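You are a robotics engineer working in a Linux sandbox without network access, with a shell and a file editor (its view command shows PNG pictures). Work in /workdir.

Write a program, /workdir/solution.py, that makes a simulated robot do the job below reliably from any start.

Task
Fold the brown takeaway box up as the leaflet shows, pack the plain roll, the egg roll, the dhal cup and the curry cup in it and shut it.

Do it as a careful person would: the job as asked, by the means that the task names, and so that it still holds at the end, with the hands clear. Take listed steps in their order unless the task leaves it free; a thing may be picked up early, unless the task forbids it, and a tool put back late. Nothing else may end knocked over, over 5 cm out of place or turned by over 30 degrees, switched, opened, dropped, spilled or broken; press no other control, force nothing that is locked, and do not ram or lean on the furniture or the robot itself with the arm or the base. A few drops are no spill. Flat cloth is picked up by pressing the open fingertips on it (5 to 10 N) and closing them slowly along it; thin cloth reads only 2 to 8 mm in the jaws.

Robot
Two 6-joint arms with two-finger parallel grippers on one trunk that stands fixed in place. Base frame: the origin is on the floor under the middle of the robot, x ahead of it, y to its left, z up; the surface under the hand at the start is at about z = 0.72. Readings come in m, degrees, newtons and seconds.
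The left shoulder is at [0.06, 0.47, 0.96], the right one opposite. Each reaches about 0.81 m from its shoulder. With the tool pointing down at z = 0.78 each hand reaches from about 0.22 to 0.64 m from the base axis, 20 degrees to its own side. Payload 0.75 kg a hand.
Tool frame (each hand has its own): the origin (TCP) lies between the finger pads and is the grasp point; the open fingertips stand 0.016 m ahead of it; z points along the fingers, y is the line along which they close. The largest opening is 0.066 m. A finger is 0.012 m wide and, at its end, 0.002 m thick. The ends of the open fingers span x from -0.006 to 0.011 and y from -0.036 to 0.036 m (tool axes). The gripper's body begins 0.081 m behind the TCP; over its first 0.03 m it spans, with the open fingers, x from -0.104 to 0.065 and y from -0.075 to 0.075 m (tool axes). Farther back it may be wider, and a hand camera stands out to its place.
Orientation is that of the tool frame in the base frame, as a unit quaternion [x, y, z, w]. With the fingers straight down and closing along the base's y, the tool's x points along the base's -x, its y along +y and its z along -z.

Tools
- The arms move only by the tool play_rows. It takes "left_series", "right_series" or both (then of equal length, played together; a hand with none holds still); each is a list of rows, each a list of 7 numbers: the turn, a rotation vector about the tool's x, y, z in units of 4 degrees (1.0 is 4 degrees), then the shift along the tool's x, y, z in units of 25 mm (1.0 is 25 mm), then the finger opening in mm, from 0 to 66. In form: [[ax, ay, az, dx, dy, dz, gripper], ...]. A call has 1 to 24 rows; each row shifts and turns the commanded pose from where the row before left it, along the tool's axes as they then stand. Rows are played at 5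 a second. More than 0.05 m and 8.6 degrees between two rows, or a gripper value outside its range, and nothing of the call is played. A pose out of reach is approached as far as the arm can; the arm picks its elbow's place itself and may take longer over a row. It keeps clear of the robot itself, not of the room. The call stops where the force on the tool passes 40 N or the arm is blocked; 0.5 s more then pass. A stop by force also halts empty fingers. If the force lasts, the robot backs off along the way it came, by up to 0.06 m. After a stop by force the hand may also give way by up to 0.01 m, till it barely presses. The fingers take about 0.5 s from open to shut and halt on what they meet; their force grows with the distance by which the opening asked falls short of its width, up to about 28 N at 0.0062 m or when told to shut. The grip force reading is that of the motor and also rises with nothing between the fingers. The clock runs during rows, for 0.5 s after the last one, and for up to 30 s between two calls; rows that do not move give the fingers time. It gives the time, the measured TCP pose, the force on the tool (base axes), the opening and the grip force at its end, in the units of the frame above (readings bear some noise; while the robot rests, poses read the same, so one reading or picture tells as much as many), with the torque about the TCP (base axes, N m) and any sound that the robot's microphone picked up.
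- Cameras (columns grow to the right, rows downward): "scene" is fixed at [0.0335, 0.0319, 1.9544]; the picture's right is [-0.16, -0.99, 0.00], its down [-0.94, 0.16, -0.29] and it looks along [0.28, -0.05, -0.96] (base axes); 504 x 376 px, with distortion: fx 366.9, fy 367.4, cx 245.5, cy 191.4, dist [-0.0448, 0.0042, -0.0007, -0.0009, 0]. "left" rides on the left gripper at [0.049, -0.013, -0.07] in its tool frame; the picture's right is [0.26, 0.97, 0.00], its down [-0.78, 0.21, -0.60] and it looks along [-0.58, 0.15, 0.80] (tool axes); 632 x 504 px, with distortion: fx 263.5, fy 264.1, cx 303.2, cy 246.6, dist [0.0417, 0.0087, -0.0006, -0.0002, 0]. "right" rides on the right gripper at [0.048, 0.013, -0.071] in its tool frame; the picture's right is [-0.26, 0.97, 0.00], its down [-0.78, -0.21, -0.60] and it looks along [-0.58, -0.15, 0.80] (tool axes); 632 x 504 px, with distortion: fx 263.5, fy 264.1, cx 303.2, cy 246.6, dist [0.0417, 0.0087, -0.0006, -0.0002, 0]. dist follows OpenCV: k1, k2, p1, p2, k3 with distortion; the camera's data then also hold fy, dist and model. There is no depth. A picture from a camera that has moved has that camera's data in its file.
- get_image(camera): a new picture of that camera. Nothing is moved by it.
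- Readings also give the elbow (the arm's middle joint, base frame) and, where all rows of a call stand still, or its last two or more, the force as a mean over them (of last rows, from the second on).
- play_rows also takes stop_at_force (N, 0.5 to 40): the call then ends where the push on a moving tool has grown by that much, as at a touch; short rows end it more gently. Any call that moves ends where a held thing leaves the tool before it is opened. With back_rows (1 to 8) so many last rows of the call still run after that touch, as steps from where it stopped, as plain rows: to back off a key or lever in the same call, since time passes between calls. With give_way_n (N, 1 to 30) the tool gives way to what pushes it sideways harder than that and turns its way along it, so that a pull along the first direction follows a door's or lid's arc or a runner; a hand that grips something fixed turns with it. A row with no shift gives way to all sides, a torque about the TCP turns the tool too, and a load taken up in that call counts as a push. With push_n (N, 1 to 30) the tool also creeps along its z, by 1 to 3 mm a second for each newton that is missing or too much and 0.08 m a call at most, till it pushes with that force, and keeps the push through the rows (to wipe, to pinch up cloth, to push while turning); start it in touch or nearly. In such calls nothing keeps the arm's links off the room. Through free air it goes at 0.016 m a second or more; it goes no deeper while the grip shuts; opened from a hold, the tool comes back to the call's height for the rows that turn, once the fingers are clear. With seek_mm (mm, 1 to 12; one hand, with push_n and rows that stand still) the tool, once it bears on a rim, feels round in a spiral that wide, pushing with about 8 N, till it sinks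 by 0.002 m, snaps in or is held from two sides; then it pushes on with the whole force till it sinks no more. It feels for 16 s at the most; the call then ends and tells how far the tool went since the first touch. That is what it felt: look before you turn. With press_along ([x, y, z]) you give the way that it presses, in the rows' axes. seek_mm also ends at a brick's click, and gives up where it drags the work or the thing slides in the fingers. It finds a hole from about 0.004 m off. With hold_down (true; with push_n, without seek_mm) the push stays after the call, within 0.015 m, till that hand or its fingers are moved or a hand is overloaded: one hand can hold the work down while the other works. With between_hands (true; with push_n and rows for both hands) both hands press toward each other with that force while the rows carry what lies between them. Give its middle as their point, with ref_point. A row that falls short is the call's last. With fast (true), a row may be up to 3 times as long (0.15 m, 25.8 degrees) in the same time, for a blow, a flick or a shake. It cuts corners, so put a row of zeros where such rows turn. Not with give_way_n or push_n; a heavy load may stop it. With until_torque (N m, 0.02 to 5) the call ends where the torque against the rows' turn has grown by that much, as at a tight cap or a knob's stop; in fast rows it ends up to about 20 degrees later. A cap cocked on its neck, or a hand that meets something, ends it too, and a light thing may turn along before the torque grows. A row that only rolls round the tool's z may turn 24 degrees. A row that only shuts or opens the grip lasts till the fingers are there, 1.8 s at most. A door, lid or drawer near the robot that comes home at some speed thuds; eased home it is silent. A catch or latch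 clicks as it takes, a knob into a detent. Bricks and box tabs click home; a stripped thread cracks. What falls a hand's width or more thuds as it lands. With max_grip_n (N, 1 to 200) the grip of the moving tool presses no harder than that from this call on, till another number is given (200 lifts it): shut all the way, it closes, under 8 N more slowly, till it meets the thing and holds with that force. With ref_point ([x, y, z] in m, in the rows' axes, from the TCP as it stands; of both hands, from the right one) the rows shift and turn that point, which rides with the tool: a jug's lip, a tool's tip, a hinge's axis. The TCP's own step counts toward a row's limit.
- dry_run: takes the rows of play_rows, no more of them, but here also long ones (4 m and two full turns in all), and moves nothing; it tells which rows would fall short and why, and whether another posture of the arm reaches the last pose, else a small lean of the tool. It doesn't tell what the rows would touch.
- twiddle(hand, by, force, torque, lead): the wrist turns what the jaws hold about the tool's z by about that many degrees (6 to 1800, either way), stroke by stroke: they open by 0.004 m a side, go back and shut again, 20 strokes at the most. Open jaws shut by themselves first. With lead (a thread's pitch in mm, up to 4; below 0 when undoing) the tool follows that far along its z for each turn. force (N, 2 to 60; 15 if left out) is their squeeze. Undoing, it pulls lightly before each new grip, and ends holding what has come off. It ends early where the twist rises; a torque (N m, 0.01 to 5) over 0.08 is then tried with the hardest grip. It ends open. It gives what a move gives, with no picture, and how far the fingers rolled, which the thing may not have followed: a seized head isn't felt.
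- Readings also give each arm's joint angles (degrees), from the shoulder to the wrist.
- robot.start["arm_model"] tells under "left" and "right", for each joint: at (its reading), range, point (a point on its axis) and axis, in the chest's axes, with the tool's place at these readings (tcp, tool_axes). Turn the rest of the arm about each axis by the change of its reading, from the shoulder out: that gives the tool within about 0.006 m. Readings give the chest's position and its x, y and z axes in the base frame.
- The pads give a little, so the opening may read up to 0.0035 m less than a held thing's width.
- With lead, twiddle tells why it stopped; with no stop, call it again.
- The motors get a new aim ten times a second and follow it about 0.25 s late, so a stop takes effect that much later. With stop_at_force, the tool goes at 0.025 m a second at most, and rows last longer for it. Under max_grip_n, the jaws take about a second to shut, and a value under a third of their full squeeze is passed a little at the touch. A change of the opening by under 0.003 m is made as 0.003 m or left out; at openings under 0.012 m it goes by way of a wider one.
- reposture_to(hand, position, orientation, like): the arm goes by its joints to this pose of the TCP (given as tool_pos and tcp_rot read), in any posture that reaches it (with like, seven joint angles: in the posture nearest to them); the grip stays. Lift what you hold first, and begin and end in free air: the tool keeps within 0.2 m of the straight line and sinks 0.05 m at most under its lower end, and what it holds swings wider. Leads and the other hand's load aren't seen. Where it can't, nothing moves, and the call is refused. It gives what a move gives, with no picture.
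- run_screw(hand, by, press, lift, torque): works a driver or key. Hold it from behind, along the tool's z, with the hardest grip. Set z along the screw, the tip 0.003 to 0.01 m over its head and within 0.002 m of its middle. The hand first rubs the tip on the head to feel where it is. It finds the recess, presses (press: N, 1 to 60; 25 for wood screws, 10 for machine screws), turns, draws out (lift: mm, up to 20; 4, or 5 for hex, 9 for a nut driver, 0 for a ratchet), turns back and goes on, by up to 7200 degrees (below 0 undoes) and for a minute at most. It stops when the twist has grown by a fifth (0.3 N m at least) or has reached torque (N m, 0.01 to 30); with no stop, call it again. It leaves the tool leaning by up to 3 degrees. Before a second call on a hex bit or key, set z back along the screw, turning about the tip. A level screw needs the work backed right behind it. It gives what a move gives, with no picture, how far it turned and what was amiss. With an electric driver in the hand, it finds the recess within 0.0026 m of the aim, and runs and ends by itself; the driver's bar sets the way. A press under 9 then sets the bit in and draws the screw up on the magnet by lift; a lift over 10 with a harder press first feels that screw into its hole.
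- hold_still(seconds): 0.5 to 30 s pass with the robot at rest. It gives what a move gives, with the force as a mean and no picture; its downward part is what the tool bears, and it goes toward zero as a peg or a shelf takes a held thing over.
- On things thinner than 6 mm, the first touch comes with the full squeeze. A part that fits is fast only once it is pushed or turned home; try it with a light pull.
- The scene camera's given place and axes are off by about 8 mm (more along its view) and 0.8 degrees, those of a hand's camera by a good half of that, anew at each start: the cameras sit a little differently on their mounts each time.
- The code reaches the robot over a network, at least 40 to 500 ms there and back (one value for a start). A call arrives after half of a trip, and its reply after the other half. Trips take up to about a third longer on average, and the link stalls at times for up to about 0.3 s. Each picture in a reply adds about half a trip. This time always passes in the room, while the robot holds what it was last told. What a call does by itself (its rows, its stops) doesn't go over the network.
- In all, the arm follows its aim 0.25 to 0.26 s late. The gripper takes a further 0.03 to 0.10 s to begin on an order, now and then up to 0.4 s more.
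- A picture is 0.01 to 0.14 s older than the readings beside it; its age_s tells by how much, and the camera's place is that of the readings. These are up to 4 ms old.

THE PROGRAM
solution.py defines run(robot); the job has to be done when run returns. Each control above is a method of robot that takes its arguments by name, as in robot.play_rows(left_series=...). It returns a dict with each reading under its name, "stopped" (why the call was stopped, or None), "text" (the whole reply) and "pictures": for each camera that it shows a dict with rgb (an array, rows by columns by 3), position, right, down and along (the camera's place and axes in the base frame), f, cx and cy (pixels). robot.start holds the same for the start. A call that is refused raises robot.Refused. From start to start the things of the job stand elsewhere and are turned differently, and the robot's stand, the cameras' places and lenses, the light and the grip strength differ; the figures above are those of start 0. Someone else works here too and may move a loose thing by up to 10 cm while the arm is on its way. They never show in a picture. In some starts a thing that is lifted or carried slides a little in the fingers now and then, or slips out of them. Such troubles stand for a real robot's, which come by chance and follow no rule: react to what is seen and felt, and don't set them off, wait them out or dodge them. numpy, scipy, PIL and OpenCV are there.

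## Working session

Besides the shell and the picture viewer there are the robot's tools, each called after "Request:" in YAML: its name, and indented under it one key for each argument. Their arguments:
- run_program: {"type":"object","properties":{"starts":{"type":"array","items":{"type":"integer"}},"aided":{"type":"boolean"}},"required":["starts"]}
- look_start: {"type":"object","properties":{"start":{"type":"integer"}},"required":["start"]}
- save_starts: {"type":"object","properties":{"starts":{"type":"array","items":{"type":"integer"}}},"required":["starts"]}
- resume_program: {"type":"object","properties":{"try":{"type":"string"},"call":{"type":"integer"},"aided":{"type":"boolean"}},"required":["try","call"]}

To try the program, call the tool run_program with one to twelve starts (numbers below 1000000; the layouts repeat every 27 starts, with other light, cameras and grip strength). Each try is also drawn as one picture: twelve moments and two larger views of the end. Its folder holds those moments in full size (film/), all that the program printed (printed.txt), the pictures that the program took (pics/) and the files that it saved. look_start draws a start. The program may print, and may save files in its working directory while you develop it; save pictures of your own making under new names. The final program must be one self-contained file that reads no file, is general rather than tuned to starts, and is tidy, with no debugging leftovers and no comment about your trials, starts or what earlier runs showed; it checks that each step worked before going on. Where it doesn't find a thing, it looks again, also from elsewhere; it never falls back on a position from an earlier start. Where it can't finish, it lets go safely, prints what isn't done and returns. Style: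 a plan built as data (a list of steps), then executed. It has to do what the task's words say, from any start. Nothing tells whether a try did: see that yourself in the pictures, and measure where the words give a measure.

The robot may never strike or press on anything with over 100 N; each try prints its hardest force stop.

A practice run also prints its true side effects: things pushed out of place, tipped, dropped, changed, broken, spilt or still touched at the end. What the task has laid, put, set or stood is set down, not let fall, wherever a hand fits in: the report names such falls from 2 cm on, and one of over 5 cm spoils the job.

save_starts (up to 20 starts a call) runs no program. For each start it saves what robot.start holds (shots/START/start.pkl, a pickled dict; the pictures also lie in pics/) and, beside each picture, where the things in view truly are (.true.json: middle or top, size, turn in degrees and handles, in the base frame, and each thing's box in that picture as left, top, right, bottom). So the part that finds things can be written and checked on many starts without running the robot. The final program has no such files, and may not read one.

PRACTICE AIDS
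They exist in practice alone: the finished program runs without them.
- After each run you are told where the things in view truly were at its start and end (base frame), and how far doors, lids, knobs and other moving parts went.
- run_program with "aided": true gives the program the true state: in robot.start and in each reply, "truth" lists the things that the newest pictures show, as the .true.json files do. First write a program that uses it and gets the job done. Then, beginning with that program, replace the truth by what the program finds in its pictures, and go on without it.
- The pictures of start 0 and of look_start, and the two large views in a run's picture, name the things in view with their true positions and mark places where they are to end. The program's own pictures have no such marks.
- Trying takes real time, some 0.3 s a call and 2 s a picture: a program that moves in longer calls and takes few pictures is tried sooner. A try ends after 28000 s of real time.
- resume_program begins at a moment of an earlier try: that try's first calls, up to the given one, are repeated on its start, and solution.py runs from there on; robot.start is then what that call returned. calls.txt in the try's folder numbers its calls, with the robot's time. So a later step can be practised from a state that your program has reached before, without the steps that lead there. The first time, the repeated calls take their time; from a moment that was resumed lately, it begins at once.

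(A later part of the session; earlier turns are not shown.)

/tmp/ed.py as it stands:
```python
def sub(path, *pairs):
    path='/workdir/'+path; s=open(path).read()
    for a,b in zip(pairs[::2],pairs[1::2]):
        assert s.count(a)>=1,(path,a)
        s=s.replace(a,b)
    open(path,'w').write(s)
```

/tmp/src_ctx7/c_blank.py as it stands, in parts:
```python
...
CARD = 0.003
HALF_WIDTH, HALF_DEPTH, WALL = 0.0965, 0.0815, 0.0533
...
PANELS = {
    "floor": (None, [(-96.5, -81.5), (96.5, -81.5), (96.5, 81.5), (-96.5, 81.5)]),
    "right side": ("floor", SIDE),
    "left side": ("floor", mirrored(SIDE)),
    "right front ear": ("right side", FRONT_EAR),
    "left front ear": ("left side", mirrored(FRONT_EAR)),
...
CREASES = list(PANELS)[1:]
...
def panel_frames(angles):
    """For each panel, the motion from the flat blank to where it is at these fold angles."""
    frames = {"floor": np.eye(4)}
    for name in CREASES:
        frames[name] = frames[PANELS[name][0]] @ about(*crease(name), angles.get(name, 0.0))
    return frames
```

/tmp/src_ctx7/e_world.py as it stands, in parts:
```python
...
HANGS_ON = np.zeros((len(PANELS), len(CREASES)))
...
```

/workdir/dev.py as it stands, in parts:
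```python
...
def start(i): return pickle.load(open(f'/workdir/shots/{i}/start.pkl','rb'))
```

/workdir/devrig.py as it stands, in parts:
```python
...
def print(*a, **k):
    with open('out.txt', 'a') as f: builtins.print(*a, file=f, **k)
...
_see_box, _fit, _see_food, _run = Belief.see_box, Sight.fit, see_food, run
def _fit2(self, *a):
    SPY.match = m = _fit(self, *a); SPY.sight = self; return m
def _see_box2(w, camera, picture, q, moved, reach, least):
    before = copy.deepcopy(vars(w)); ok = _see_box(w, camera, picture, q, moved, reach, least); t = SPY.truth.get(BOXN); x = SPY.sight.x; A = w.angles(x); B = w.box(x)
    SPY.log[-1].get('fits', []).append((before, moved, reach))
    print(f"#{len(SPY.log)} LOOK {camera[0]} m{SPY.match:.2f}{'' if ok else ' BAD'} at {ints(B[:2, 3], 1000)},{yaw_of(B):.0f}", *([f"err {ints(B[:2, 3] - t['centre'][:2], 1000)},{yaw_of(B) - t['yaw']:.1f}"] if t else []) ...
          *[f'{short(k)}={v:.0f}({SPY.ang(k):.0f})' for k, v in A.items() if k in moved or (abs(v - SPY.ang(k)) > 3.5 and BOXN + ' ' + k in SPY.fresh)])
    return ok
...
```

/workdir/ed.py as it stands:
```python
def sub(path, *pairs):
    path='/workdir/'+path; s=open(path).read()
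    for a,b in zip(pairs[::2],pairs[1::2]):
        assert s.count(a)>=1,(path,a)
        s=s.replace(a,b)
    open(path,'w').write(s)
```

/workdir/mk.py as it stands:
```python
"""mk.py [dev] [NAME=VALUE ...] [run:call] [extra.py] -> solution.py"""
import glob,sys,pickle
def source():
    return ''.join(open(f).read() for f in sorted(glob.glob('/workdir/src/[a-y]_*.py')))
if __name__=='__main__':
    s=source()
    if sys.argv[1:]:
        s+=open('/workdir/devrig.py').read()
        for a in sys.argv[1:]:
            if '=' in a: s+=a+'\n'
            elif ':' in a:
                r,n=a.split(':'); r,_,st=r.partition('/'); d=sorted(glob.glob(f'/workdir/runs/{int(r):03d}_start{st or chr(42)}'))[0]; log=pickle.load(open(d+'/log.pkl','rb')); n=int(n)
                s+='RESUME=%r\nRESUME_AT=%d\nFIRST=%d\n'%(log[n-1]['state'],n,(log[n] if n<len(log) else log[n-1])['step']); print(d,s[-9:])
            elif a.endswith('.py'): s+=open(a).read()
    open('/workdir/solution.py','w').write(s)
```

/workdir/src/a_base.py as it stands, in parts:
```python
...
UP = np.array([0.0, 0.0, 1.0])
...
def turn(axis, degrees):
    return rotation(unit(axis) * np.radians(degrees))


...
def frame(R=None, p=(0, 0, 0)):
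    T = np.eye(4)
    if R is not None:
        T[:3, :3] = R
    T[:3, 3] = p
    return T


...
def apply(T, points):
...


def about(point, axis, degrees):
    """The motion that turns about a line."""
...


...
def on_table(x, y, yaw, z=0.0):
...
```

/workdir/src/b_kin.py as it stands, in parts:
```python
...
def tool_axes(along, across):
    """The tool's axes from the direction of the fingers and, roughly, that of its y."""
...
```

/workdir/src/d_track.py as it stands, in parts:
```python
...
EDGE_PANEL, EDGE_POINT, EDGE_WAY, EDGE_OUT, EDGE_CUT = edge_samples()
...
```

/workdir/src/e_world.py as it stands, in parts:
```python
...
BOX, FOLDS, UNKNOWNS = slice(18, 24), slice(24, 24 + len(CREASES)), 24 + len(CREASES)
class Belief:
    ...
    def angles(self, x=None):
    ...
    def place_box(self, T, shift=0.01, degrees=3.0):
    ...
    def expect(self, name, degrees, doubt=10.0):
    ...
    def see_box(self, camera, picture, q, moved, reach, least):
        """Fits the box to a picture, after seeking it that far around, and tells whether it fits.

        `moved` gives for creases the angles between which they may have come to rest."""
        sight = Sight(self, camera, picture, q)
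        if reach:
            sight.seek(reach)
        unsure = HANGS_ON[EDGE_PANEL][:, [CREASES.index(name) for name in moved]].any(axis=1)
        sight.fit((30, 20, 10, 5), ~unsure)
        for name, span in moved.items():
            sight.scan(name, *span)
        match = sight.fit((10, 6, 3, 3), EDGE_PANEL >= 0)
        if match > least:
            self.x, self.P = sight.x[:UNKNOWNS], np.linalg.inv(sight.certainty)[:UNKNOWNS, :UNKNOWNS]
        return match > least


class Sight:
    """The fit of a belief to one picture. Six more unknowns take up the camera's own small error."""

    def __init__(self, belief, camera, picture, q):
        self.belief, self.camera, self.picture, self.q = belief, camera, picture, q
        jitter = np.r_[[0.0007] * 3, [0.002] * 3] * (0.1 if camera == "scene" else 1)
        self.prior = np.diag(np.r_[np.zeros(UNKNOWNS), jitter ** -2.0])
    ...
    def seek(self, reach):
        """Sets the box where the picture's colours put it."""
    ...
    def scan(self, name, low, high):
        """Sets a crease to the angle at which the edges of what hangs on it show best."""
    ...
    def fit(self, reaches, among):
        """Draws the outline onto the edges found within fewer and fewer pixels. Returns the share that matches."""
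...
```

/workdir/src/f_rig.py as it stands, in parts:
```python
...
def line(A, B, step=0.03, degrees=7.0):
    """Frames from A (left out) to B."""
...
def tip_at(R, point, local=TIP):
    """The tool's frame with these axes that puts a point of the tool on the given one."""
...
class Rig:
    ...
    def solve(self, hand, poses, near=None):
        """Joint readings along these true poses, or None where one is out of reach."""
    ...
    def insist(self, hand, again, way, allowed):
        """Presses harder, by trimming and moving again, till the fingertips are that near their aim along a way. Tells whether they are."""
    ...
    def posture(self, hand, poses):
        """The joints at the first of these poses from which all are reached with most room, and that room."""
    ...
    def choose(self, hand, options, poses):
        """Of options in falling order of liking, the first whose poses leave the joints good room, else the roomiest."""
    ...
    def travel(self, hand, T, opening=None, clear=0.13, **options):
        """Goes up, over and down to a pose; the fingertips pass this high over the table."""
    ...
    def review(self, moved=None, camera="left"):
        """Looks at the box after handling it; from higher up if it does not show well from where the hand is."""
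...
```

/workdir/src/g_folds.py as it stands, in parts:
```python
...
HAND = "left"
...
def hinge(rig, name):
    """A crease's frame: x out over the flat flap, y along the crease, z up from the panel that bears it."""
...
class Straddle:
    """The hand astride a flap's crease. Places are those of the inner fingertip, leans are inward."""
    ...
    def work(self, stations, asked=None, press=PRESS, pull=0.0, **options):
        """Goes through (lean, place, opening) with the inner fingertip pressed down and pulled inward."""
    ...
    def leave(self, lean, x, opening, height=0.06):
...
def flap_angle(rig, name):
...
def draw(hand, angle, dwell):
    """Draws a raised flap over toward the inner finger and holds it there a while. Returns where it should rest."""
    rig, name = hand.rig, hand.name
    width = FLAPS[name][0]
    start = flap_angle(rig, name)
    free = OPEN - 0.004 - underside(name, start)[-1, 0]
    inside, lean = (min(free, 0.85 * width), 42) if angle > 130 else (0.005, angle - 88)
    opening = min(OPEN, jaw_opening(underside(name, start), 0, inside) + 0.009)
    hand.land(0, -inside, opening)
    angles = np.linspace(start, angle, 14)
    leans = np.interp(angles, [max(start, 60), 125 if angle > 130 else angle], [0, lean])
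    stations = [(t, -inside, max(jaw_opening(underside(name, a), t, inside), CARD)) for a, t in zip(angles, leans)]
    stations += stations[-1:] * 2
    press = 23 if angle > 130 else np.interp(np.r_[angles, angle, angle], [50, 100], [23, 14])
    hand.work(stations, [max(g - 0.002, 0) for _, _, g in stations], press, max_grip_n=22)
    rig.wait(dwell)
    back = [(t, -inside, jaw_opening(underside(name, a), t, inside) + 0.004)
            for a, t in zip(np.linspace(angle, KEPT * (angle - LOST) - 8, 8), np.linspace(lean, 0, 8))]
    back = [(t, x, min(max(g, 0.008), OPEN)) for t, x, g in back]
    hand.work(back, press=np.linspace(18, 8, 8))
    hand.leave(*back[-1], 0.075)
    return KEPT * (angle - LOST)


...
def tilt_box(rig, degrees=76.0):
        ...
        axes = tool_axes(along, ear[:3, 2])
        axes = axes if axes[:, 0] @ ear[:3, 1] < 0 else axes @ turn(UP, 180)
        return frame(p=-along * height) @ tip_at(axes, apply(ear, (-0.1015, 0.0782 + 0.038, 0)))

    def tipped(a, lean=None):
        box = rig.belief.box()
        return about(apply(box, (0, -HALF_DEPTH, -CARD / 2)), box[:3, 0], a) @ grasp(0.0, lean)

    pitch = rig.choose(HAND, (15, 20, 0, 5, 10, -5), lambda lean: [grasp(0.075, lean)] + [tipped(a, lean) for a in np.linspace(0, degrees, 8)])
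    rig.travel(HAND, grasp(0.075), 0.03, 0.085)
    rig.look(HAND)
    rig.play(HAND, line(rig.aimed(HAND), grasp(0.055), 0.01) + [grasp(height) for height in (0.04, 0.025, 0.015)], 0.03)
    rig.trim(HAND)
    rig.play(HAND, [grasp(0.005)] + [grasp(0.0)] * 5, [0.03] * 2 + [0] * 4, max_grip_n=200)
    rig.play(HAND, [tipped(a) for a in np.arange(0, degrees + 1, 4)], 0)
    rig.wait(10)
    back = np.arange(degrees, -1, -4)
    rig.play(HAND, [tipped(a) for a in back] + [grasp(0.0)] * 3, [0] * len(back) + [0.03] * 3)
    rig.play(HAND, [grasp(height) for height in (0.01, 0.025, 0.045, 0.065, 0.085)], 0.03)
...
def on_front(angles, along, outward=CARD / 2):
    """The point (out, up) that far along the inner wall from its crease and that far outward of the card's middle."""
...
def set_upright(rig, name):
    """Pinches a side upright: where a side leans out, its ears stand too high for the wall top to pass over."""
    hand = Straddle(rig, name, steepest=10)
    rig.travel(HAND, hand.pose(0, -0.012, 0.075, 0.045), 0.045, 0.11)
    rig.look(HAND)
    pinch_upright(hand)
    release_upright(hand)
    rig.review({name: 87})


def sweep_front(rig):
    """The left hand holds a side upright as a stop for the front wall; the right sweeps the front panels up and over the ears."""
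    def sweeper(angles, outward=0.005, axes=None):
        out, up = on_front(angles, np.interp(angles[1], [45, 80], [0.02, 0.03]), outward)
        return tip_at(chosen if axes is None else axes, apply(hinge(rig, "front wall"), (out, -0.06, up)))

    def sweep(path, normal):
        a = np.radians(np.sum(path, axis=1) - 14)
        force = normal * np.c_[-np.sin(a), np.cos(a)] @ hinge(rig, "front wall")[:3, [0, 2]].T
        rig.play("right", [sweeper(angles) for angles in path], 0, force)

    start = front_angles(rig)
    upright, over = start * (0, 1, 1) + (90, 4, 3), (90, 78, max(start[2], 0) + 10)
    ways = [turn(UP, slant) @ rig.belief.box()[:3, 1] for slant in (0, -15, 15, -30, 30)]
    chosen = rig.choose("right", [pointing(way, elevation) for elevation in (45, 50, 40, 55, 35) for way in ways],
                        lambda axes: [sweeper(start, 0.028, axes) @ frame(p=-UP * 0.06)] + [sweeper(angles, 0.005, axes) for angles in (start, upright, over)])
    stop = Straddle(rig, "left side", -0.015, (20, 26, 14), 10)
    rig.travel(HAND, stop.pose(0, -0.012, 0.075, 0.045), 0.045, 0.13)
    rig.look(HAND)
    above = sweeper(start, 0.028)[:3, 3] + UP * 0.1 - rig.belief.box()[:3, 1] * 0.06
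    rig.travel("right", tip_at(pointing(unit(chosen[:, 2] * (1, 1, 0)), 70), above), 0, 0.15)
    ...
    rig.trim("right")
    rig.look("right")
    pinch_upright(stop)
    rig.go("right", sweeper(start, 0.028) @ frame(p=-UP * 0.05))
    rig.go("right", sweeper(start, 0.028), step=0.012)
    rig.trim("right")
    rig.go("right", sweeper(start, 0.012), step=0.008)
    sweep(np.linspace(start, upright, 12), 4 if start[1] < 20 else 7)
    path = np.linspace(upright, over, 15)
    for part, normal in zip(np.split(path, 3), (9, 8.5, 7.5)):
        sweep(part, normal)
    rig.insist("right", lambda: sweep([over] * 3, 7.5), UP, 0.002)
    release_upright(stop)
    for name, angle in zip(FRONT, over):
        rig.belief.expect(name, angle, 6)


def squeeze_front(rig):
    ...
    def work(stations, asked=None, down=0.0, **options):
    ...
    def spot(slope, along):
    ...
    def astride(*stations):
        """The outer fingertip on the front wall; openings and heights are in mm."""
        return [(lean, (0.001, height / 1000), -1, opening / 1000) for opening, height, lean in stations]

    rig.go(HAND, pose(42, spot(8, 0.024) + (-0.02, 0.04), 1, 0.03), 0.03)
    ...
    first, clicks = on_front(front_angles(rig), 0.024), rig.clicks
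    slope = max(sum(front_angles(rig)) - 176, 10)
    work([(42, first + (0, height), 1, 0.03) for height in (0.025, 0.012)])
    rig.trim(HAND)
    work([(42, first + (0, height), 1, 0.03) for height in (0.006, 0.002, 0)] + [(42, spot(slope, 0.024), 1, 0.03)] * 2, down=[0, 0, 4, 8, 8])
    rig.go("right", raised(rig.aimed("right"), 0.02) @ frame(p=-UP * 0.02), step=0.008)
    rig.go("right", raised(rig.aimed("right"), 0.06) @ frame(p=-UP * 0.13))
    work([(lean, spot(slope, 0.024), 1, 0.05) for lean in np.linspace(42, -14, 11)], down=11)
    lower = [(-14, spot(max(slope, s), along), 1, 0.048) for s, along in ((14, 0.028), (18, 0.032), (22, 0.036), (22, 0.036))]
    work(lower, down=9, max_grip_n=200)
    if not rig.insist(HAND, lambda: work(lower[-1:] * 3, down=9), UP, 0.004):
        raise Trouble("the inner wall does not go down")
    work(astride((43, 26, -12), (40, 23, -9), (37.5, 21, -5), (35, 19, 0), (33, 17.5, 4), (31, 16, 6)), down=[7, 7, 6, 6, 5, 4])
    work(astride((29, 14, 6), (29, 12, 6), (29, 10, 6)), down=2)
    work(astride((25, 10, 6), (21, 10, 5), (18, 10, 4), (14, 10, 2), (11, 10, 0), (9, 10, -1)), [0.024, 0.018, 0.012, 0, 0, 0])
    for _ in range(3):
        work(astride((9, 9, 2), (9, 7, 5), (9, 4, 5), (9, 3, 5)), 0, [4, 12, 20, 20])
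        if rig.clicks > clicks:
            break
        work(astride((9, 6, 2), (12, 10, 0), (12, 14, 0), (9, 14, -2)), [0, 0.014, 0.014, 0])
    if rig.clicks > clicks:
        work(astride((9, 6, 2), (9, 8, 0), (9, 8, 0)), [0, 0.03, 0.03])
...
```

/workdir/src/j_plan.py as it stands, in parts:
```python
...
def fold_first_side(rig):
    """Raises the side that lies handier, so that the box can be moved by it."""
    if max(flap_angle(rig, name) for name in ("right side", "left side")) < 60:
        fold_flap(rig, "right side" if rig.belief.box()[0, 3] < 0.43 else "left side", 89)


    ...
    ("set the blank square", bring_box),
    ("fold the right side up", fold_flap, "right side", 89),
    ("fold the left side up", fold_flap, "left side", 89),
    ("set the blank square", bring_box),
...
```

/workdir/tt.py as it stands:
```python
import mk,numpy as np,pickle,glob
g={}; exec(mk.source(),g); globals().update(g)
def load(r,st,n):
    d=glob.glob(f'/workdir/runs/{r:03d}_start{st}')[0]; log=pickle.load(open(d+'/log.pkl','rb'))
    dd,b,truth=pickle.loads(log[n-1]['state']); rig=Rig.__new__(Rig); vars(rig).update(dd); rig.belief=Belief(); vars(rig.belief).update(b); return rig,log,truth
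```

```bash
cd /workdir && python3 - <<'E'
from ed import sub
sub('src/j_plan.py','''else "left side", 89)''','''else "left side", 83)''','''"right side", 89)''','''"right side", 83)''','''fold_flap, "left side", 89)''','''fold_flap, "left side", 83)''')
sub('src/g_folds.py',
'''    def sweeper(angles, outward=0.005, axes=None):
        out, up = on_front(angles, np.interp(angles[1], [45, 80], [0.02, 0.03]), outward)
        return tip_at(chosen if axes is None else axes, apply(hinge(rig, "front wall"), (out, -0.06, up)))
''','''    def lever(angles):
        """Close to the inner wall's crease at first, so that it is the wall top's crease that gives."""
        return np.interp(angles[1], [55, 80], [0.015, 0.026])

    def sweeper(angles, outward=0.005, axes=None):
        out, up = on_front(angles, lever(angles), outward)
        return tip_at(chosen if axes is None else axes, apply(hinge(rig, "front wall"), (out, -0.068, up)))
''',
'''(90, 78, max(start[2], 0) + 10)''','''(90, 80, max(start[2], 0) + 8)''',
'''    path = np.linspace(upright, over, 15)
    for part, normal in zip(np.split(path, 3), (9, 8.5, 7.5)):
        sweep(part, normal)
    rig.insist("right", lambda: sweep([over] * 3, 7.5), UP, 0.002)
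''','''    for part in np.split(np.linspace(upright, over, 60), 12):
        sweep(part, np.interp(part[-1, 1] - upright[1], [0, 12], [0.17, 0.31]) / (lever(part[-1]) + 0.01))
    rig.insist("right", lambda: sweep([over] * 3, 8.6), UP, 0.002)
''',
'''rig.review({name: 87})''','''rig.review({name: 84})''',
'''    hand.leave(*back[-1], 0.075)''','''    hand.leave(*back[-1], 0.095)''',
'''    lower = [(-14, spot(max(slope, s), along), 1, 0.048) for s, along in ((14, 0.028), (18, 0.032), (22, 0.036), (22, 0.036))]
''','''    lower = [(-14, spot(max(slope, s), along), 1, 0.048) for s, along in np.linspace((12, 0.025), (22, 0.036), 10)]
''',
'''        """The outer fingertip on the front wall; openings and heights are in mm."""
        return [(lean, (0.001, height / 1000), -1, opening / 1000) for opening, height, lean in stations]
''','''        """The outer fingertip on the front wall; openings and heights are in mm."""
        return [(lean, (0.001, height / 1000), -1, opening / 1000) for opening, height, lean in stations]
''',
'''    work(astride((43, 26, -12), (40, 23, -9), (37.5, 21, -5), (35, 19, 0), (33, 17.5, 4), (31, 16, 6)), down=[7, 7, 6, 6, 5, 4])
''','''    work(astride(*np.linspace((45, 28, -13), (37.5, 21, -5), 8)), down=7)
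    work(astride(*np.linspace((36.5, 20, -3), (31, 16, 6), 8)), down=np.linspace(6, 4, 8))
''')
sub('src/e_world.py','''        sight = Sight(self, camera, picture, q)
        if reach:
            sight.seek(reach)
        unsure = HANGS_ON[EDGE_PANEL][:, [CREASES.index(name) for name in moved]].any(axis=1)
        sight.fit((30, 20, 10, 5), ~unsure)
        for name, span in moved.items():
            sight.scan(name, *span)
        match = sight.fit((10, 6, 3, 3), EDGE_PANEL >= 0)
        if match > least:
''','''        unsure = HANGS_ON[EDGE_PANEL][:, [CREASES.index(name) for name in moved]].any(axis=1)
        fits = []
        for shift in [(0, 0)] + [(-1, 0), (1, 0), (0, -1), (0, 1)] * bool(moved and not reach):
            sight = Sight(self, camera, picture, q)
            sight.x[BOX][:2] += 0.012 * np.array(shift)
            if reach:
                sight.seek(reach)
            sight.fit((15, 10, 5) if any(shift) else (30, 20, 10, 5), ~unsure)
            for name, span in moved.items():
                sight.scan(name, *span)
            fits.append((sight.fit((10, 6, 3, 3), EDGE_PANEL >= 0) - 0.02 * any(shift), sight))
            if fits[0][0] > 0.95:
                break
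        match, sight = max(fits, key=lambda fit: fit[0])
        if match > least:
''')
sub('devrig.py','''    SPY.match = m = _fit(self, *a); SPY.sight = self; return m''','''    m = _fit(self, *a)
    if a[0] == (10, 6, 3, 3) and m - 0.02 * (SPY.match >= 0) > SPY.match: SPY.match = m - 0.02 * (SPY.match >= 0); SPY.sight = self
    return m''','''    before = copy.deepcopy(vars(w)); ok''','''    SPY.match = -1; before = copy.deepcopy(vars(w)); ok''')
E
python3 fake.py 17 0 13 2 8 | cut -c1-250
```

```text
17 558 3s 2->0.42,0.24 12->0.42,0.20 p:r8,0c30 p:l0,0c50 e:r0,0c50 e:l0,0c41 d:l15,0c27 c:r0,0c50 c:l0,0c50 25->0.42,0.16 | tight 11l:5 21r:3 21l:6 22l:4 22r:5 23l:4 24l:7
0 552 3s 2->0.41,0.29 12->0.41,0.21 14->0.41,0.29 p:l29,14c50 21 FAR0.00 p:l0,0c50 e:r8,0c22 e:l0,0c17 d:l0,0c50 c:l0,0c50 25->0.41,0.16 | tight 11l:6 21l:3 22l:4 22r:6
13 559 3s 2->0.45,0.28 12->0.45,0.20 14->0.45,0.28 p:l36,-10c50 p:l0,0c50 e:r36,0c50 e:l0,0c9 d:l0,0c50 c:r0,0c50 c:l0,0c50 25->0.45,0.16 | tight 11l:7 21l:3 22l:6 22r:4 26r:5
2 547 3s 2->0.41,0.24 12->0.41,0.20 14->0.41,0.24 p:l22,-10c40 p:l0,0c50 e:r8,0c50 e:l0,0c5 d:l-8,0c23 c:l0,0c50 24 STAND 25->0.41,0.16 | tight 11l:5 21l:4 22r:5 23l:5
8 543 3s 2->0.41,0.24 12->0.41,0.20 p:r15,0c19 p:l0,0c46 e:r0,0c50 e:l0,0c50 d:l-8,0c29 23 STAND c:l0,0c50 25->0.41,0.16 | tight 11l:5 21r:4 22l:6 22r:3 23l:5
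```

```bash
cd /workdir && cat src/b_kin.py | sed -n 1,66p; cat > tb.py <<'E'
from tt import *
rig,log,truth=load(71,17,239)
rig.belief.x[:12]=0
def grasp(name,height,lean,flip):
    ear = rig.belief.box() @ panel_frames(rig.belief.angles())[name]
    s=1 if name.startswith('left') else -1
    along = turn(ear[:3, 2], s*lean) @ ear[:3, 0]*s
    axes = tool_axes(along, ear[:3, 2])
    axes = axes if (axes[:, 0] @ ear[:3, 1] < 0)!=flip else axes @ turn(UP, 180)
    return frame(p=-along * height) @ tip_at(axes, apply(ear, (-s*0.1015, 0.0782 + 0.038, 0)))
def tipped(name,a,lean,flip):
    box = rig.belief.box()
    return about(apply(box, (0, -HALF_DEPTH, -CARD / 2)), box[:3, 0], a) @ grasp(name,0.0, lean,flip)
for x,y in ((0.415,0.24),(0.415,0.29),(0.45,0.28),(0.47,0.24),(0.47,0.29)):
  rig.belief.place_box(on_table(x,y,0))
  for name in ('left back ear','right back ear'):
    for flip in (False,True):
      out=[]
      for lean in (-20,-10,0,10,20,30):
        rs=[]
        for side,ear in ((75,75),(85,88),(75,88),(85,75)):
          rig.belief.expect(PANELS[name][0],side); rig.belief.expect(name,ear)
          P=[grasp(name,0.075,lean,flip)]+[tipped(name,a,lean,flip) for a in np.linspace(0,76,8)]
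          q,room=rig.posture('left',P); rs.append(room)
        out.append('%3.0f/%3.0f'%(min(rs),max(rs)))
      print(x,y,name[:5],int(flip),*out)
E
python3 tb.py
```

```text
# ---------------------------------------------------------------- the arms' geometry

SHOULDERS = {"left": np.array([0.06, 0.47, 0.96]), "right": np.array([0.06, -0.47, 0.96])}
UPPER_ARM, FOREARM, HAND_LENGTH = np.array([0.06, 0.0, 0.3]), 0.3, 0.2
JOINT_RANGES = np.radians([[-175, 175], [-104, 70], [20, 178], [-175, 175], [4, 126], [-175, 175]])  # elbow and wrist stay bent
HAND_TO_TOOL = np.array([[0.0, 0, 1], [0, 1, 0], [-1, 0, 0]])
X_AXIS, Y_AXIS = np.eye(3)[:2]


def joints_of(reading, hand):
    """The six joint angles in radians, counted alike for both arms."""
    q = np.radians(np.delete(reading[hand + "_joint angles"], 2))
    return q * ([-1, 1, 1, -1, 1, -1] if hand == "left" else 1)


def links(hand, q):
    """The tool's frame, and a point and the direction of each joint's axis."""
    steps = [(SHOULDERS[hand], UP, q[0]), (np.zeros(3), Y_AXIS, q[1]), (UPPER_ARM, Y_AXIS, q[2] - np.pi / 2),
             (FOREARM * X_AXIS, X_AXIS, q[3]), (np.zeros(3), Y_AXIS, q[4]), (np.zeros(3), X_AXIS, q[5])]
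    R, p, points, axes = np.eye(3), np.zeros(3), [], []
    for offset, axis, angle in steps:
        p = p + R @ offset
        points.append(p)
        axes.append(R @ axis)
        R = R @ rotation(axis * angle)
    return frame(R @ HAND_TO_TOOL, p + R[:, 0] * HAND_LENGTH), np.array(points), np.array(axes)


def jacobian(hand, q):
    T, points, axes = links(hand, q)
    return np.vstack([np.cross(axes, T[:3, 3] - points).T, axes.T])


def solve_joints(hand, T, near):
    """The joint angles for a tool frame that lie nearest to those given, or None beyond the reach."""
    wrist = T[:3, 3] - HAND_LENGTH * T[:3, 2] - SHOULDERS[hand]
    out, upper = np.hypot(wrist[0], wrist[1]), np.linalg.norm(UPPER_ARM)
    span = np.hypot(out, wrist[2])
    if not 0.05 < span < upper + FOREARM - 1e-4:
        return None
    at_shoulder = np.arccos((upper ** 2 + span ** 2 - FOREARM ** 2) / (2 * upper * span))
    at_elbow = np.arccos((upper ** 2 + FOREARM ** 2 - span ** 2) / (2 * upper * FOREARM))
    lean = np.arctan2(UPPER_ARM[0], UPPER_ARM[2])
    swing = np.arctan2(wrist[1], wrist[0])
    shoulder = np.pi / 2 - np.arctan2(wrist[2], out) - at_shoulder - lean
    elbow = np.pi - at_elbow + lean
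    W = (rotation(UP * swing) @ rotation(Y_AXIS * (shoulder + elbow - np.pi / 2))).T @ T[:3, :3] @ HAND_TO_TOOL.T
    q = np.array([swing, shoulder, elbow, np.arctan2(W[1, 0], -W[2, 0]),
                  np.arccos(np.clip(W[0, 0], -1, 1)), np.arctan2(W[0, 1], W[0, 2])])
    return near + (q - near + np.pi) % (2 * np.pi) - np.pi


def joint_room(q):
    """Degrees left to the nearest joint limit; those to a straight wrist count less."""
    if q is None:
        return -180.0
    return float(np.degrees(np.minimum((q - JOINT_RANGES[:, 0]) * (1, 1, 1, 1, 0.625, 1), JOINT_RANGES[:, 1] - q).min()))


def tool_axes(along, across):
    """The tool's axes from the direction of the fingers and, roughly, that of its y."""
    z = unit(along)
    y = unit(np.asarray(across, float) - z * (z @ across))
    return np.c_[np.cross(y, z), y, z]
0.415 0.24 left  0  -1/ -1  -1/ -1  -1/  4   3/  8   7/ 10  -1/ 13
0.415 0.24 left  1  -1/ -1  -1/ -1  -1/  4   3/  8   7/ 15  14/ 21
0.415 0.24 right 0  -1/ -1  -1/ -1  -1/ -1  -1/ -1  -1/ -1  -1/ -1
0.415 0.24 right 1  -1/ -1  -1/ -1  -1/ -1  -1/ -1  -1/ -1  -1/ -1
0.415 0.29 left  0  -1/ -1  -1/  6   3/  6  -1/  4  -1/  8  -1/  2
0.415 0.29 left  1  -1/  2  -1/  7   2/  6  -1/  4  -1/ 14  13/ 17
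0.415 0.29 right 0  -1/  9  -1/ -1  -1/ -1  -1/ -1  -1/ -1  -1/ -1
0.415 0.29 right 1  -1/ 10  -1/ -1  -1/ -1  -1/ -1  -1/ -1  -1/ -1
0.45 0.28 left  0  -1/ -1  -1/  4   3/  6   4/  7   5/  8  -1/ 12
0.45 0.28 left  1  -1/ -1  -1/  4   3/  5   5/  6  -1/ 13  11/ 22
0.45 0.28 right 0  -1/ -1  -1/ -1  -1/ -1  -1/ -1  -1/ -1  -1/ -1
0.45 0.28 right 1  -1/  2  -1/ -1  -1/ -1  -1/ -1  -1/ -1  -1/ -1
0.47 0.24 left  0  -1/ -1  -1/ -1  -1/  4   3/  7   6/ 13   4/ 14
0.47 0.24 left  1  -1/ -1  -1/ -1  -1/  4   3/  7   6/ 13  12/ 21
0.47 0.24 right 0  -1/ -1  -1/ -1  -1/ -1  -1/ -1  -1/ -1  -1/ -1
0.47 0.24 right 1  -1/ -1  -1/ -1  -1/ -1  -1/ -1  -1/ -1  -1/ -1
0.47 0.29 left  0  -1/ -1  -1/  5   4/  7   3/  7   4/  9  -1/ 13
0.47 0.29 left  1  -1/ -1  -1/  5   4/  6   4/  7   4/ 12  10/ 21
0.47 0.29 right 0  -1/ -1  -1/ -1  -1/ -1  -1/ -1  -1/ -1  -1/ -1
0.47 0.29 right 1  -1/ -1  -1/ -1  -1/ -1  -1/ -1  -1/ -1  -1/ -1
```

```bash
cd /workdir && cat >> tb.py <<'E'
print()
rig.belief.place_box(on_table(0.415,0.24,0)); name='left back ear'
rig.belief.expect('left side',82); rig.belief.expect(name,85)
for lean in (0,15,30):
  for flip in (False,True):
    P=[grasp(name,0.075,lean,flip)]+[tipped(name,a,lean,flip) for a in np.linspace(0,76,5)]
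    q,room=rig.posture('left',P); print(lean,flip,np.round(P[1][:3,2],2),np.round(P[1][:3,0],2),room)
    if q is not None:
        Q=rig.solve('left',[P[0]]+[T for A,B in zip(P,P[1:]) for T in line(A,B,.06,12)],q); print(np.round(np.degrees(Q[::3])).astype(int).tolist())
E
python3 tb.py | tail -13
```

```text
0.47 0.29 right 0  -1/ -1  -1/ -1  -1/ -1  -1/ -1  -1/ -1  -1/ -1
0.47 0.29 right 1  -1/ -1  -1/ -1  -1/ -1  -1/ -1  -1/ -1  -1/ -1

0 False [ 0.14  0.   -0.99] [-0.99 -0.09 -0.14] -1.0
0 True [ 0.14  0.   -0.99] [0.99 0.09 0.14] -1.0
15 False [ 0.39  0.02 -0.92] [-0.92 -0.08 -0.39] 6.325192958050578
[[-40, 4, 143, 46, 22, -87], [-42, 19, 134, 57, 27, -97], [-56, 25, 113, 44, 70, -79], [-64, 45, 82, 49, 105, -65]]
15 True [ 0.39  0.02 -0.92] [0.92 0.08 0.39] 6.512742757527812
[[-41, 4, 145, 48, 21, 90], [-43, 19, 135, 59, 27, 80], [-57, 25, 114, 44, 69, 100], [-65, 44, 84, 48, 105, 114]]
30 False [ 0.61  0.04 -0.79] [-0.79 -0.07 -0.61] 4.83832186681441
[[-53, 9, 153, 96, 31, -149], [-49, 22, 141, 94, 35, -140], [-61, 24, 122, 59, 66, -94], [-68, 41, 95, 58, 97, -71]]
30 True [ 0.61  0.04 -0.79] [0.79 0.07 0.61] 17.47766485575767
[[-55, 10, 153, 98, 32, 28], [-50, 23, 142, 95, 36, 38], [-62, 24, 123, 59, 66, 84], [-69, 41, 96, 58, 97, 108]]
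```

```bash
cd /workdir && python3 - <<'E'
exec(open('tb.py').read().split('for x,y in')[0])
name='left back ear'
for x,y in ((0.40,0.215),(0.415,0.24),(0.415,0.3),(0.45,0.28),(0.475,0.24),(0.475,0.3)):
  for yaw in (4,-4,-12,-20):
      rig.belief.place_box(on_table(x,y,yaw)); out=[]
      for side,ear in ((75,75),(86,75),(75,90),(86,90)):
          rig.belief.expect(PANELS[name][0],side); rig.belief.expect(name,ear); rs=[]
          for lean in range(0,31,5):
            P=[grasp(name,0.06,lean,False)]+[tipped(name,a,lean,False) for a in np.linspace(0,76,8)]
            rs.append((rig.posture('left',P)[1],lean))
          out.append('%3.0f@%2d'%max(rs))
      print(x,y,'%3d'%yaw,*out)
E
```

```text
0.4 0.215   4   8@20   6@30  12@20  12@30
0.4 0.215  -4  11@15  13@30  11@20  10@30
0.4 0.215 -12   8@15  11@30   5@20   8@ 5
0.4 0.215 -20   4@ 0  12@ 0   5@ 0  12@ 0
0.415 0.24   4  10@20  10@30  13@20  13@30
0.415 0.24  -4  10@15  12@30   7@20   7@30
0.415 0.24 -12   6@15  10@ 5   5@ 0   9@ 5
0.415 0.24 -20   4@ 0  14@ 0   5@ 0  15@ 0
0.415 0.3   4   5@15  11@25   4@ 0   7@ 5
0.415 0.3  -4   2@ 0  10@ 0   2@ 0  10@ 0
0.415 0.3 -12   2@ 0  12@ 0   2@ 0  12@ 0
0.415 0.3 -20  -1@30  13@ 0  -1@30  13@ 0
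0.45 0.28   4  10@15  14@30  11@20  10@30
0.45 0.28  -4   7@15  12@30   5@ 0  10@ 5
0.45 0.28 -12   5@ 0  14@ 0   5@ 0  14@ 0
0.45 0.28 -20   6@ 0  16@ 0   6@ 0  16@ 0
0.475 0.24   4  14@25  12@30  14@25  11@30
0.475 0.24  -4  11@20  12@30   9@20   8@10
0.475 0.24 -12   8@ 0  11@ 5   8@ 0  13@ 5
0.475 0.24 -20   9@ 0  16@ 0   9@ 0  16@ 0
0.475 0.3   4  10@20  13@30  10@20  10@30
0.475 0.3  -4   6@ 0  12@ 5   6@ 0  11@ 5
0.475 0.3 -12   7@ 0  16@ 0   7@ 0  16@ 0
0.475 0.3 -20   8@ 0  18@ 0   8@ 0  18@ 0
```

```bash
cd /workdir && python3 - <<'E'
from ed import sub
sub('src/g_folds.py',
'''0.0782 + 0.038, 0)))''','''0.0782 + 0.044, 0)))''',
'''    pitch = rig.choose(HAND, (15, 20, 0, 5, 10, -5), lambda lean: [grasp(0.075, lean)] + [tipped(a, lean) for a in np.linspace(0, degrees, 8)])
    rig.travel(HAND, grasp(0.075), 0.03, 0.085)
''','''    set_upright(rig, "left side")
    pitch = rig.choose(HAND, (15, 20, 10, 25, 5, 30, 0), lambda lean: [grasp(0.075, lean)] + [tipped(a, lean) for a in np.linspace(0, degrees, 8)])
    rig.travel(HAND, grasp(0.075), 0.03, 0.085)
''',
'''    hand = Straddle(rig, name, steepest=10)
''','''    if flap_angle(rig, name) > 80:
        return
    hand = Straddle(rig, name, steepest=10)
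''')
E
python3 fake.py 17 0 13 2 8 5 9| cut -c1-250;  python3 mk.py dev TRIES=1
```

```text
17 548 3s 2->0.42,0.24 12->0.42,0.20 p:r8,0c30 p:l0,0c50 e:r0,0c50 e:l0,0c41 d:l15,0c27 c:r0,0c50 c:l0,0c50 25->0.42,0.16 | tight 21r:3 21l:6 22l:4 22r:5 23l:4 24l:7
0 542 3s 2->0.41,0.29 12->0.41,0.21 14->0.41,0.29 p:l29,14c50 21 FAR0.00 p:l0,0c50 e:r8,0c22 e:l0,0c17 d:l0,0c50 c:l0,0c50 25->0.41,0.16 | tight 11l:7 21l:3 22l:4 22r:6
13 549 3s 2->0.45,0.28 12->0.45,0.20 14->0.45,0.28 p:l36,-10c50 p:l0,0c50 e:r36,0c50 e:l0,0c9 d:l0,0c50 c:r0,0c50 c:l0,0c50 25->0.45,0.16 | tight 11l:7 21l:3 22l:6 22r:4 26r:5
2 537 3s 2->0.41,0.24 12->0.41,0.20 14->0.41,0.24 p:l22,-10c40 p:l0,0c50 e:r8,0c50 e:l0,0c5 d:l-8,0c23 c:l0,0c50 24 STAND 25->0.41,0.16 | tight 21l:4 22r:5 23l:5
8 533 3s 2->0.41,0.24 12->0.41,0.20 p:r15,0c19 p:l0,0c46 e:r0,0c50 e:l0,0c50 d:l-8,0c29 23 STAND c:l0,0c50 25->0.41,0.16 | tight 21r:4 22l:6 22r:3 23l:5
5 538 3s 2->0.42,0.31 12->0.42,0.24 14->0.42,0.31 p:l0,0c20 e:l36,0c50 e:l0,0c29 d:l0,0c50 c:r-15,0c50 c:l0,0c50 25->0.42,0.16 | tight 1l:3 13r:5 22l:4 23l:4 24r:4
9 538 3s 2->0.41,0.27 12->0.41,0.20 14->0.41,0.27 p:r22,0c50 p:l0,0c20 e:r0,0c50 e:l0,0c36 d:l0,0c50 c:l8,0c50 24 STAND 25->0.41,0.16 | tight 11l:7 21r:6 22l:5 22r:7 24l:4
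```

Request:
run_program:
  starts: [17,0,13]
  aided: true

```text
start 17: the program ran to its end; ended at 719 s after 322 calls; force stops 1, the hardest at 40 N; side effects: order box inner is still touched; picture: runs/074_start17/film.png
truly, at the start (base frame, m): brown takeaway box middle [0.417, 0.207, 0.721], turned -3.0 degrees; plain roll middle [0.489, -0.044, 0.733], turned -88.0 degrees; brown takeaway box inside top [0.417, 0.209, 0.723], turned -3.0 degrees; egg roll middle [0.553, -0.154, 0.733], turned -91.0 degrees; dhal cup middle [0.33, -0.102, 0.734], turned 67.0 degrees; curry cup middle [0.422, -0.109, 0.734], turned -92.0 degrees; brown takeaway box front wall middle [0.413, 0.099, 0.721], turned to -0.0 degrees (shut 90.0, open 0.0); brown takeaway box wall top middle [0.411, 0.069, 0.721], turned to -0.0 degrees (shut 90.0, open 0.0); brown takeaway box left side middle [0.294, 0.213, 0.721], turned to -0.0 degrees (shut 90.0, open 0.0); brown takeaway box left front ear middle [0.29, 0.105, 0.721], turned to -0.0 degrees (shut 90.0, open 0.0); brown takeaway box inner wall middle [0.41, 0.04, 0.721], turned to -0.0 degrees (shut 90.0, open 0.0); brown takeaway box back wall middle [0.422, 0.316, 0.721], turned to -0.0 degrees (shut 90.0, open 0.0); brown takeaway box right side middle [0.54, 0.202, 0.721], turned to 0.0 degrees (shut 90.0, open 0.0); brown takeaway box right front ear middle [0.536, 0.095, 0.721], turned to -0.0 degrees (shut 90.0, open 0.0); brown takeaway box left back ear middle [0.299, 0.32, 0.721], turned to 0.0 degrees (shut 90.0, open 0.0); brown takeaway box right back ear middle [0.545, 0.31, 0.721], turned to 0.0 degrees (shut 90.0, open 0.0)
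truly, at the end (base frame, m): brown takeaway box middle [0.417, 0.179, 0.722], turned 4.0 degrees; plain roll middle [0.489, -0.044, 0.733], turned -88.0 degrees; brown takeaway box inside top [0.417, 0.181, 0.723], turned 4.0 degrees; egg roll middle [0.553, -0.154, 0.733], turned -91.0 degrees; dhal cup middle [0.33, -0.102, 0.734], turned 67.0 degrees; curry cup middle [0.422, -0.109, 0.734], turned -92.0 degrees; brown takeaway box inner wall middle [0.424, 0.092, 0.773], turned to 23.5 degrees (shut 90.0, open 0.0); brown takeaway box wall top middle [0.426, 0.065, 0.762], turned to 92.0 degrees (shut 90.0, open 0.0); brown takeaway box front wall middle [0.425, 0.08, 0.741], turned to 46.8 degrees (shut 90.0, open 0.0); brown takeaway box right side middle [0.514, 0.186, 0.748], turned to 89.5 degrees (shut 90.0, open 0.0); brown takeaway box left side middle [0.321, 0.173, 0.748], turned to 89.2 degrees (shut 90.0, open 0.0); brown takeaway box right back ear middle [0.479, 0.262, 0.748], turned to 91.3 degrees (shut 90.0, open 0.0); brown takeaway box left back ear middle [0.344, 0.254, 0.749], turned to 87.5 degrees (shut 90.0, open 0.0); brown takeaway box back wall middle [0.41, 0.287, 0.722], turned to -0.1 degrees (shut 90.0, open 0.0); brown takeaway box lid middle [0.402, 0.39, 0.722], turned to 0.1 degrees (shut 90.0, open 0.0); brown takeaway box right lid wing middle [0.514, 0.402, 0.722], turned to 0.1 degrees (shut 90.0, open 0.0)
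truly, parts that move: brown takeaway box front wall turns from 90 (shut) to 0 (open) degrees: -0 at the start, -0 to 90.6 on the way, 46.8 at the end; brown takeaway box wall top turns from 90 (shut) to 0 (open) degrees: -0 at the start, -0 to 92 on the way, 92 at the end; brown takeaway box left side turns from 90 (shut) to 0 (open) degrees: -0 at the start, -0 to 145.5 on the way, 89.2 at the end; brown takeaway box left front ear turns from 90 (shut) to 0 (open) degrees: -0 at the start, -25.6 to 150.7 on the way, 87.5 at the end; brown takeaway box inner wall turns from 90 (shut) to 0 (open) degrees: -0 at the start, -0 to 29.9 on the way, 23.5 at the end; brown takeaway box back wall turns from 90 (shut) to 0 (open) degrees: -0 at the start, -2.9 to 0.2 on the way, -0.1 at the end; brown takeaway box right side turns from 90 (shut) to 0 (open) degrees: 0 at the start, 0 to 138.9 on the way, 89.5 at the end; brown takeaway box right front ear turns from 90 (shut) to 0 (open) degrees: -0 at the start, -8.7 to 146.3 on the way, 86.5 at the end

start 0: the program ran to its end; ended at 734 s after 285 calls; force stops 1, the hardest at 40 N; side effects: none; picture: runs/074_start0/film.png
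truly, at the start (base frame, m): brown takeaway box middle [0.371, 0.312, 0.721], turned 9.0 degrees; plain roll middle [0.619, 0.075, 0.733], turned 6.0 degrees; brown takeaway box inside top [0.371, 0.314, 0.723], turned 9.0 degrees; egg roll middle [0.47, -0.033, 0.733], turned -77.0 degrees; dhal cup middle [0.456, 0.054, 0.734], turned -112.0 degrees; curry cup middle [0.315, 0.034, 0.734], turned -126.0 degrees; brown takeaway box back wall middle [0.354, 0.419, 0.721], turned to -0.0 degrees (shut 90.0, open 0.0); brown takeaway box right back ear middle [0.476, 0.438, 0.721], turned to 0.0 degrees (shut 90.0, open 0.0); brown takeaway box right side middle [0.493, 0.332, 0.721], turned to 0.0 degrees (shut 90.0, open 0.0); brown takeaway box left back ear middle [0.233, 0.399, 0.721], turned to 0.0 degrees (shut 90.0, open 0.0); brown takeaway box left side middle [0.25, 0.293, 0.721], turned to -0.0 degrees (shut 90.0, open 0.0); brown takeaway box lid middle [0.338, 0.521, 0.721], turned to -0.0 degrees (shut 90.0, open 0.0); brown takeaway box front wall middle [0.388, 0.205, 0.721], turned to -0.0 degrees (shut 90.0, open 0.0); brown takeaway box right lid wing middle [0.448, 0.542, 0.721], turned to 0.0 degrees (shut 90.0, open 0.0); brown takeaway box wall top middle [0.393, 0.176, 0.721], turned to -0.0 degrees (shut 90.0, open 0.0); brown takeaway box right front ear middle [0.51, 0.226, 0.721], turned to -0.0 degrees (shut 90.0, open 0.0)
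truly, at the end (base frame, m): brown takeaway box middle [0.411, 0.217, 0.722], turned 0.0 degrees; plain roll middle [0.619, 0.075, 0.733], turned 6.0 degrees; brown takeaway box inside top [0.411, 0.218, 0.723], turned 0.0 degrees; egg roll middle [0.47, -0.033, 0.733], turned -77.0 degrees; dhal cup middle [0.456, 0.054, 0.734], turned -112.0 degrees; curry cup middle [0.315, 0.034, 0.734], turned -126.0 degrees; brown takeaway box left side middle [0.311, 0.216, 0.748], turned to 82.5 degrees (shut 90.0, open 0.0); brown takeaway box left back ear middle [0.339, 0.296, 0.752], turned to 87.0 degrees (shut 90.0, open 0.0); brown takeaway box inner wall middle [0.411, 0.068, 0.775], turned to 1.2 degrees (shut 90.0, open 0.0); brown takeaway box left front ear middle [0.34, 0.137, 0.752], turned to 88.1 degrees (shut 90.0, open 0.0); brown takeaway box wall top middle [0.411, 0.09, 0.756], turned to 1.1 degrees (shut 90.0, open 0.0); brown takeaway box back wall middle [0.41, 0.325, 0.722], turned to 0.0 degrees (shut 90.0, open 0.0); brown takeaway box front wall middle [0.411, 0.114, 0.738], turned to 37.6 degrees (shut 90.0, open 0.0); brown takeaway box right back ear middle [0.481, 0.296, 0.751], turned to 87.3 degrees (shut 90.0, open 0.0); brown takeaway box right front ear middle [0.482, 0.137, 0.751], turned to 86.6 degrees (shut 90.0, open 0.0); brown takeaway box right side middle [0.51, 0.217, 0.748], turned to 82.8 degrees (shut 90.0, open 0.0)
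truly, parts that move: brown takeaway box back wall turns from 90 (shut) to 0 (open) degrees: -0 at the start, -1.8 to 0.3 on the way, 0 at the end; brown takeaway box right back ear turns from 90 (shut) to 0 (open) degrees: 0 at the start, -11 to 147.4 on the way, 87.3 at the end; brown takeaway box right side turns from 90 (shut) to 0 (open) degrees: 0 at the start, 0 to 140 on the way, 82.8 at the end; brown takeaway box left back ear turns from 90 (shut) to 0 (open) degrees: 0 at the start, -9.4 to 146.4 on the way, 87 at the end; brown takeaway box left side turns from 90 (shut) to 0 (open) degrees: -0 at the start, -0 to 139.2 on the way, 82.5 at the end; brown takeaway box lid turns from 90 (shut) to 0 (open) degrees: -0 at the start, -0.7 to 0.1 on the way, -0 at the end; brown takeaway box front wall turns from 90 (shut) to 0 (open) degrees: -0 at the start, -0 to 71.3 on the way, 37.6 at the end; brown takeaway box right lid wing turns from 90 (shut) to 0 (open) degrees: 0 at the start, 0 to 0.1 on the way, 0.1 at the end

start 13: the program ran to its end; ended at 684 s after 299 calls; force stops 2, the hardest at 41 N; side effects: order box inner is still touched; picture: runs/074_start13/film.png
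truly, at the start (base frame, m): brown takeaway box middle [0.49, 0.261, 0.721], turned -5.0 degrees; plain roll middle [0.568, 0.015, 0.733], turned -95.0 degrees; brown takeaway box inside top [0.49, 0.262, 0.723], turned -5.0 degrees; egg roll middle [0.619, -0.104, 0.733], turned -90.0 degrees; dhal cup middle [0.407, 0.043, 0.734], turned 21.0 degrees; curry cup middle [0.463, -0.063, 0.734], turned 141.0 degrees; brown takeaway box inner wall middle [0.475, 0.094, 0.721], turned to -0.0 degrees (shut 90.0, open 0.0); brown takeaway box left side middle [0.367, 0.272, 0.721], turned to 0.0 degrees (shut 90.0, open 0.0); brown takeaway box wall top middle [0.477, 0.123, 0.721], turned to -0.0 degrees (shut 90.0, open 0.0); brown takeaway box left front ear middle [0.358, 0.164, 0.721], turned to -0.0 degrees (shut 90.0, open 0.0); brown takeaway box left back ear middle [0.377, 0.379, 0.721], turned to 0.0 degrees (shut 90.0, open 0.0); folded orange t-shirt middle [0.569, -0.322, 0.749], turned -89.0 degrees; brown takeaway box front wall middle [0.48, 0.153, 0.721], turned to -0.0 degrees (shut 90.0, open 0.0); folded orange t-shirt middle [0.576, -0.319, 0.729], turned -91.0 degrees; brown takeaway box back wall middle [0.499, 0.369, 0.721], turned to -0.0 degrees (shut 90.0, open 0.0); brown takeaway box right front ear middle [0.603, 0.143, 0.721], turned to -0.0 degrees (shut 90.0, open 0.0)
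truly, at the end (base frame, m): brown takeaway box middle [0.441, 0.199, 0.722], turned -2.0 degrees; plain roll middle [0.568, 0.015, 0.733], turned -95.0 degrees; brown takeaway box inside top [0.441, 0.201, 0.723], turned -2.0 degrees; egg roll middle [0.619, -0.104, 0.733], turned -90.0 degrees; dhal cup middle [0.409, 0.037, 0.734], turned 19.0 degrees; curry cup middle [0.463, -0.063, 0.734], turned 141.0 degrees; brown takeaway box inner wall middle [0.438, 0.122, 0.775], turned to 15.4 degrees (shut 90.0, open 0.0); brown takeaway box wall top middle [0.437, 0.093, 0.768], turned to 95.3 degrees (shut 90.0, open 0.0); brown takeaway box front wall middle [0.437, 0.104, 0.744], turned to 59.0 degrees (shut 90.0, open 0.0); brown takeaway box right side middle [0.537, 0.195, 0.748], turned to 90.2 degrees (shut 90.0, open 0.0); brown takeaway box left side middle [0.344, 0.203, 0.748], turned to 90.2 degrees (shut 90.0, open 0.0); brown takeaway box right back ear middle [0.512, 0.28, 0.748], turned to 78.3 degrees (shut 90.0, open 0.0); brown takeaway box left back ear middle [0.377, 0.281, 0.748], turned to 87.8 degrees (shut 90.0, open 0.0); brown takeaway box back wall middle [0.445, 0.307, 0.722], turned to -0.2 degrees (shut 90.0, open 0.0); brown takeaway box lid middle [0.449, 0.41, 0.722], turned to -0.1 degrees (shut 90.0, open 0.0); brown takeaway box right lid wing middle [0.561, 0.409, 0.722], turned to 0.3 degrees (shut 90.0, open 0.0)
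truly, parts that move: brown takeaway box inner wall turns from 90 (shut) to 0 (open) degrees: -0 at the start, -0 to 26 on the way, 15.4 at the end; brown takeaway box left side turns from 90 (shut) to 0 (open) degrees: 0 at the start, 0 to 142.1 on the way, 90.2 at the end; brown takeaway box wall top turns from 90 (shut) to 0 (open) degrees: -0 at the start, -0 to 95.3 on the way, 95.3 at the end; brown takeaway box left front ear turns from 90 (shut) to 0 (open) degrees: -0 at the start, -16.4 to 151.6 on the way, 88 at the end; brown takeaway box left back ear turns from 90 (shut) to 0 (open) degrees: 0 at the start, -16.4 to 148.4 on the way, 87.8 at the end; brown takeaway box front wall turns from 90 (shut) to 0 (open) degrees: -0 at the start, -0 to 90.6 on the way, 59 at the end; brown takeaway box back wall turns from 90 (shut) to 0 (open) degrees: -0 at the start, -2 to 0.3 on the way, -0.2 at the end; brown takeaway box right front ear turns from 90 (shut) to 0 (open) degrees: -0 at the start, -10.3 to 143.8 on the way, 88 at the end
```

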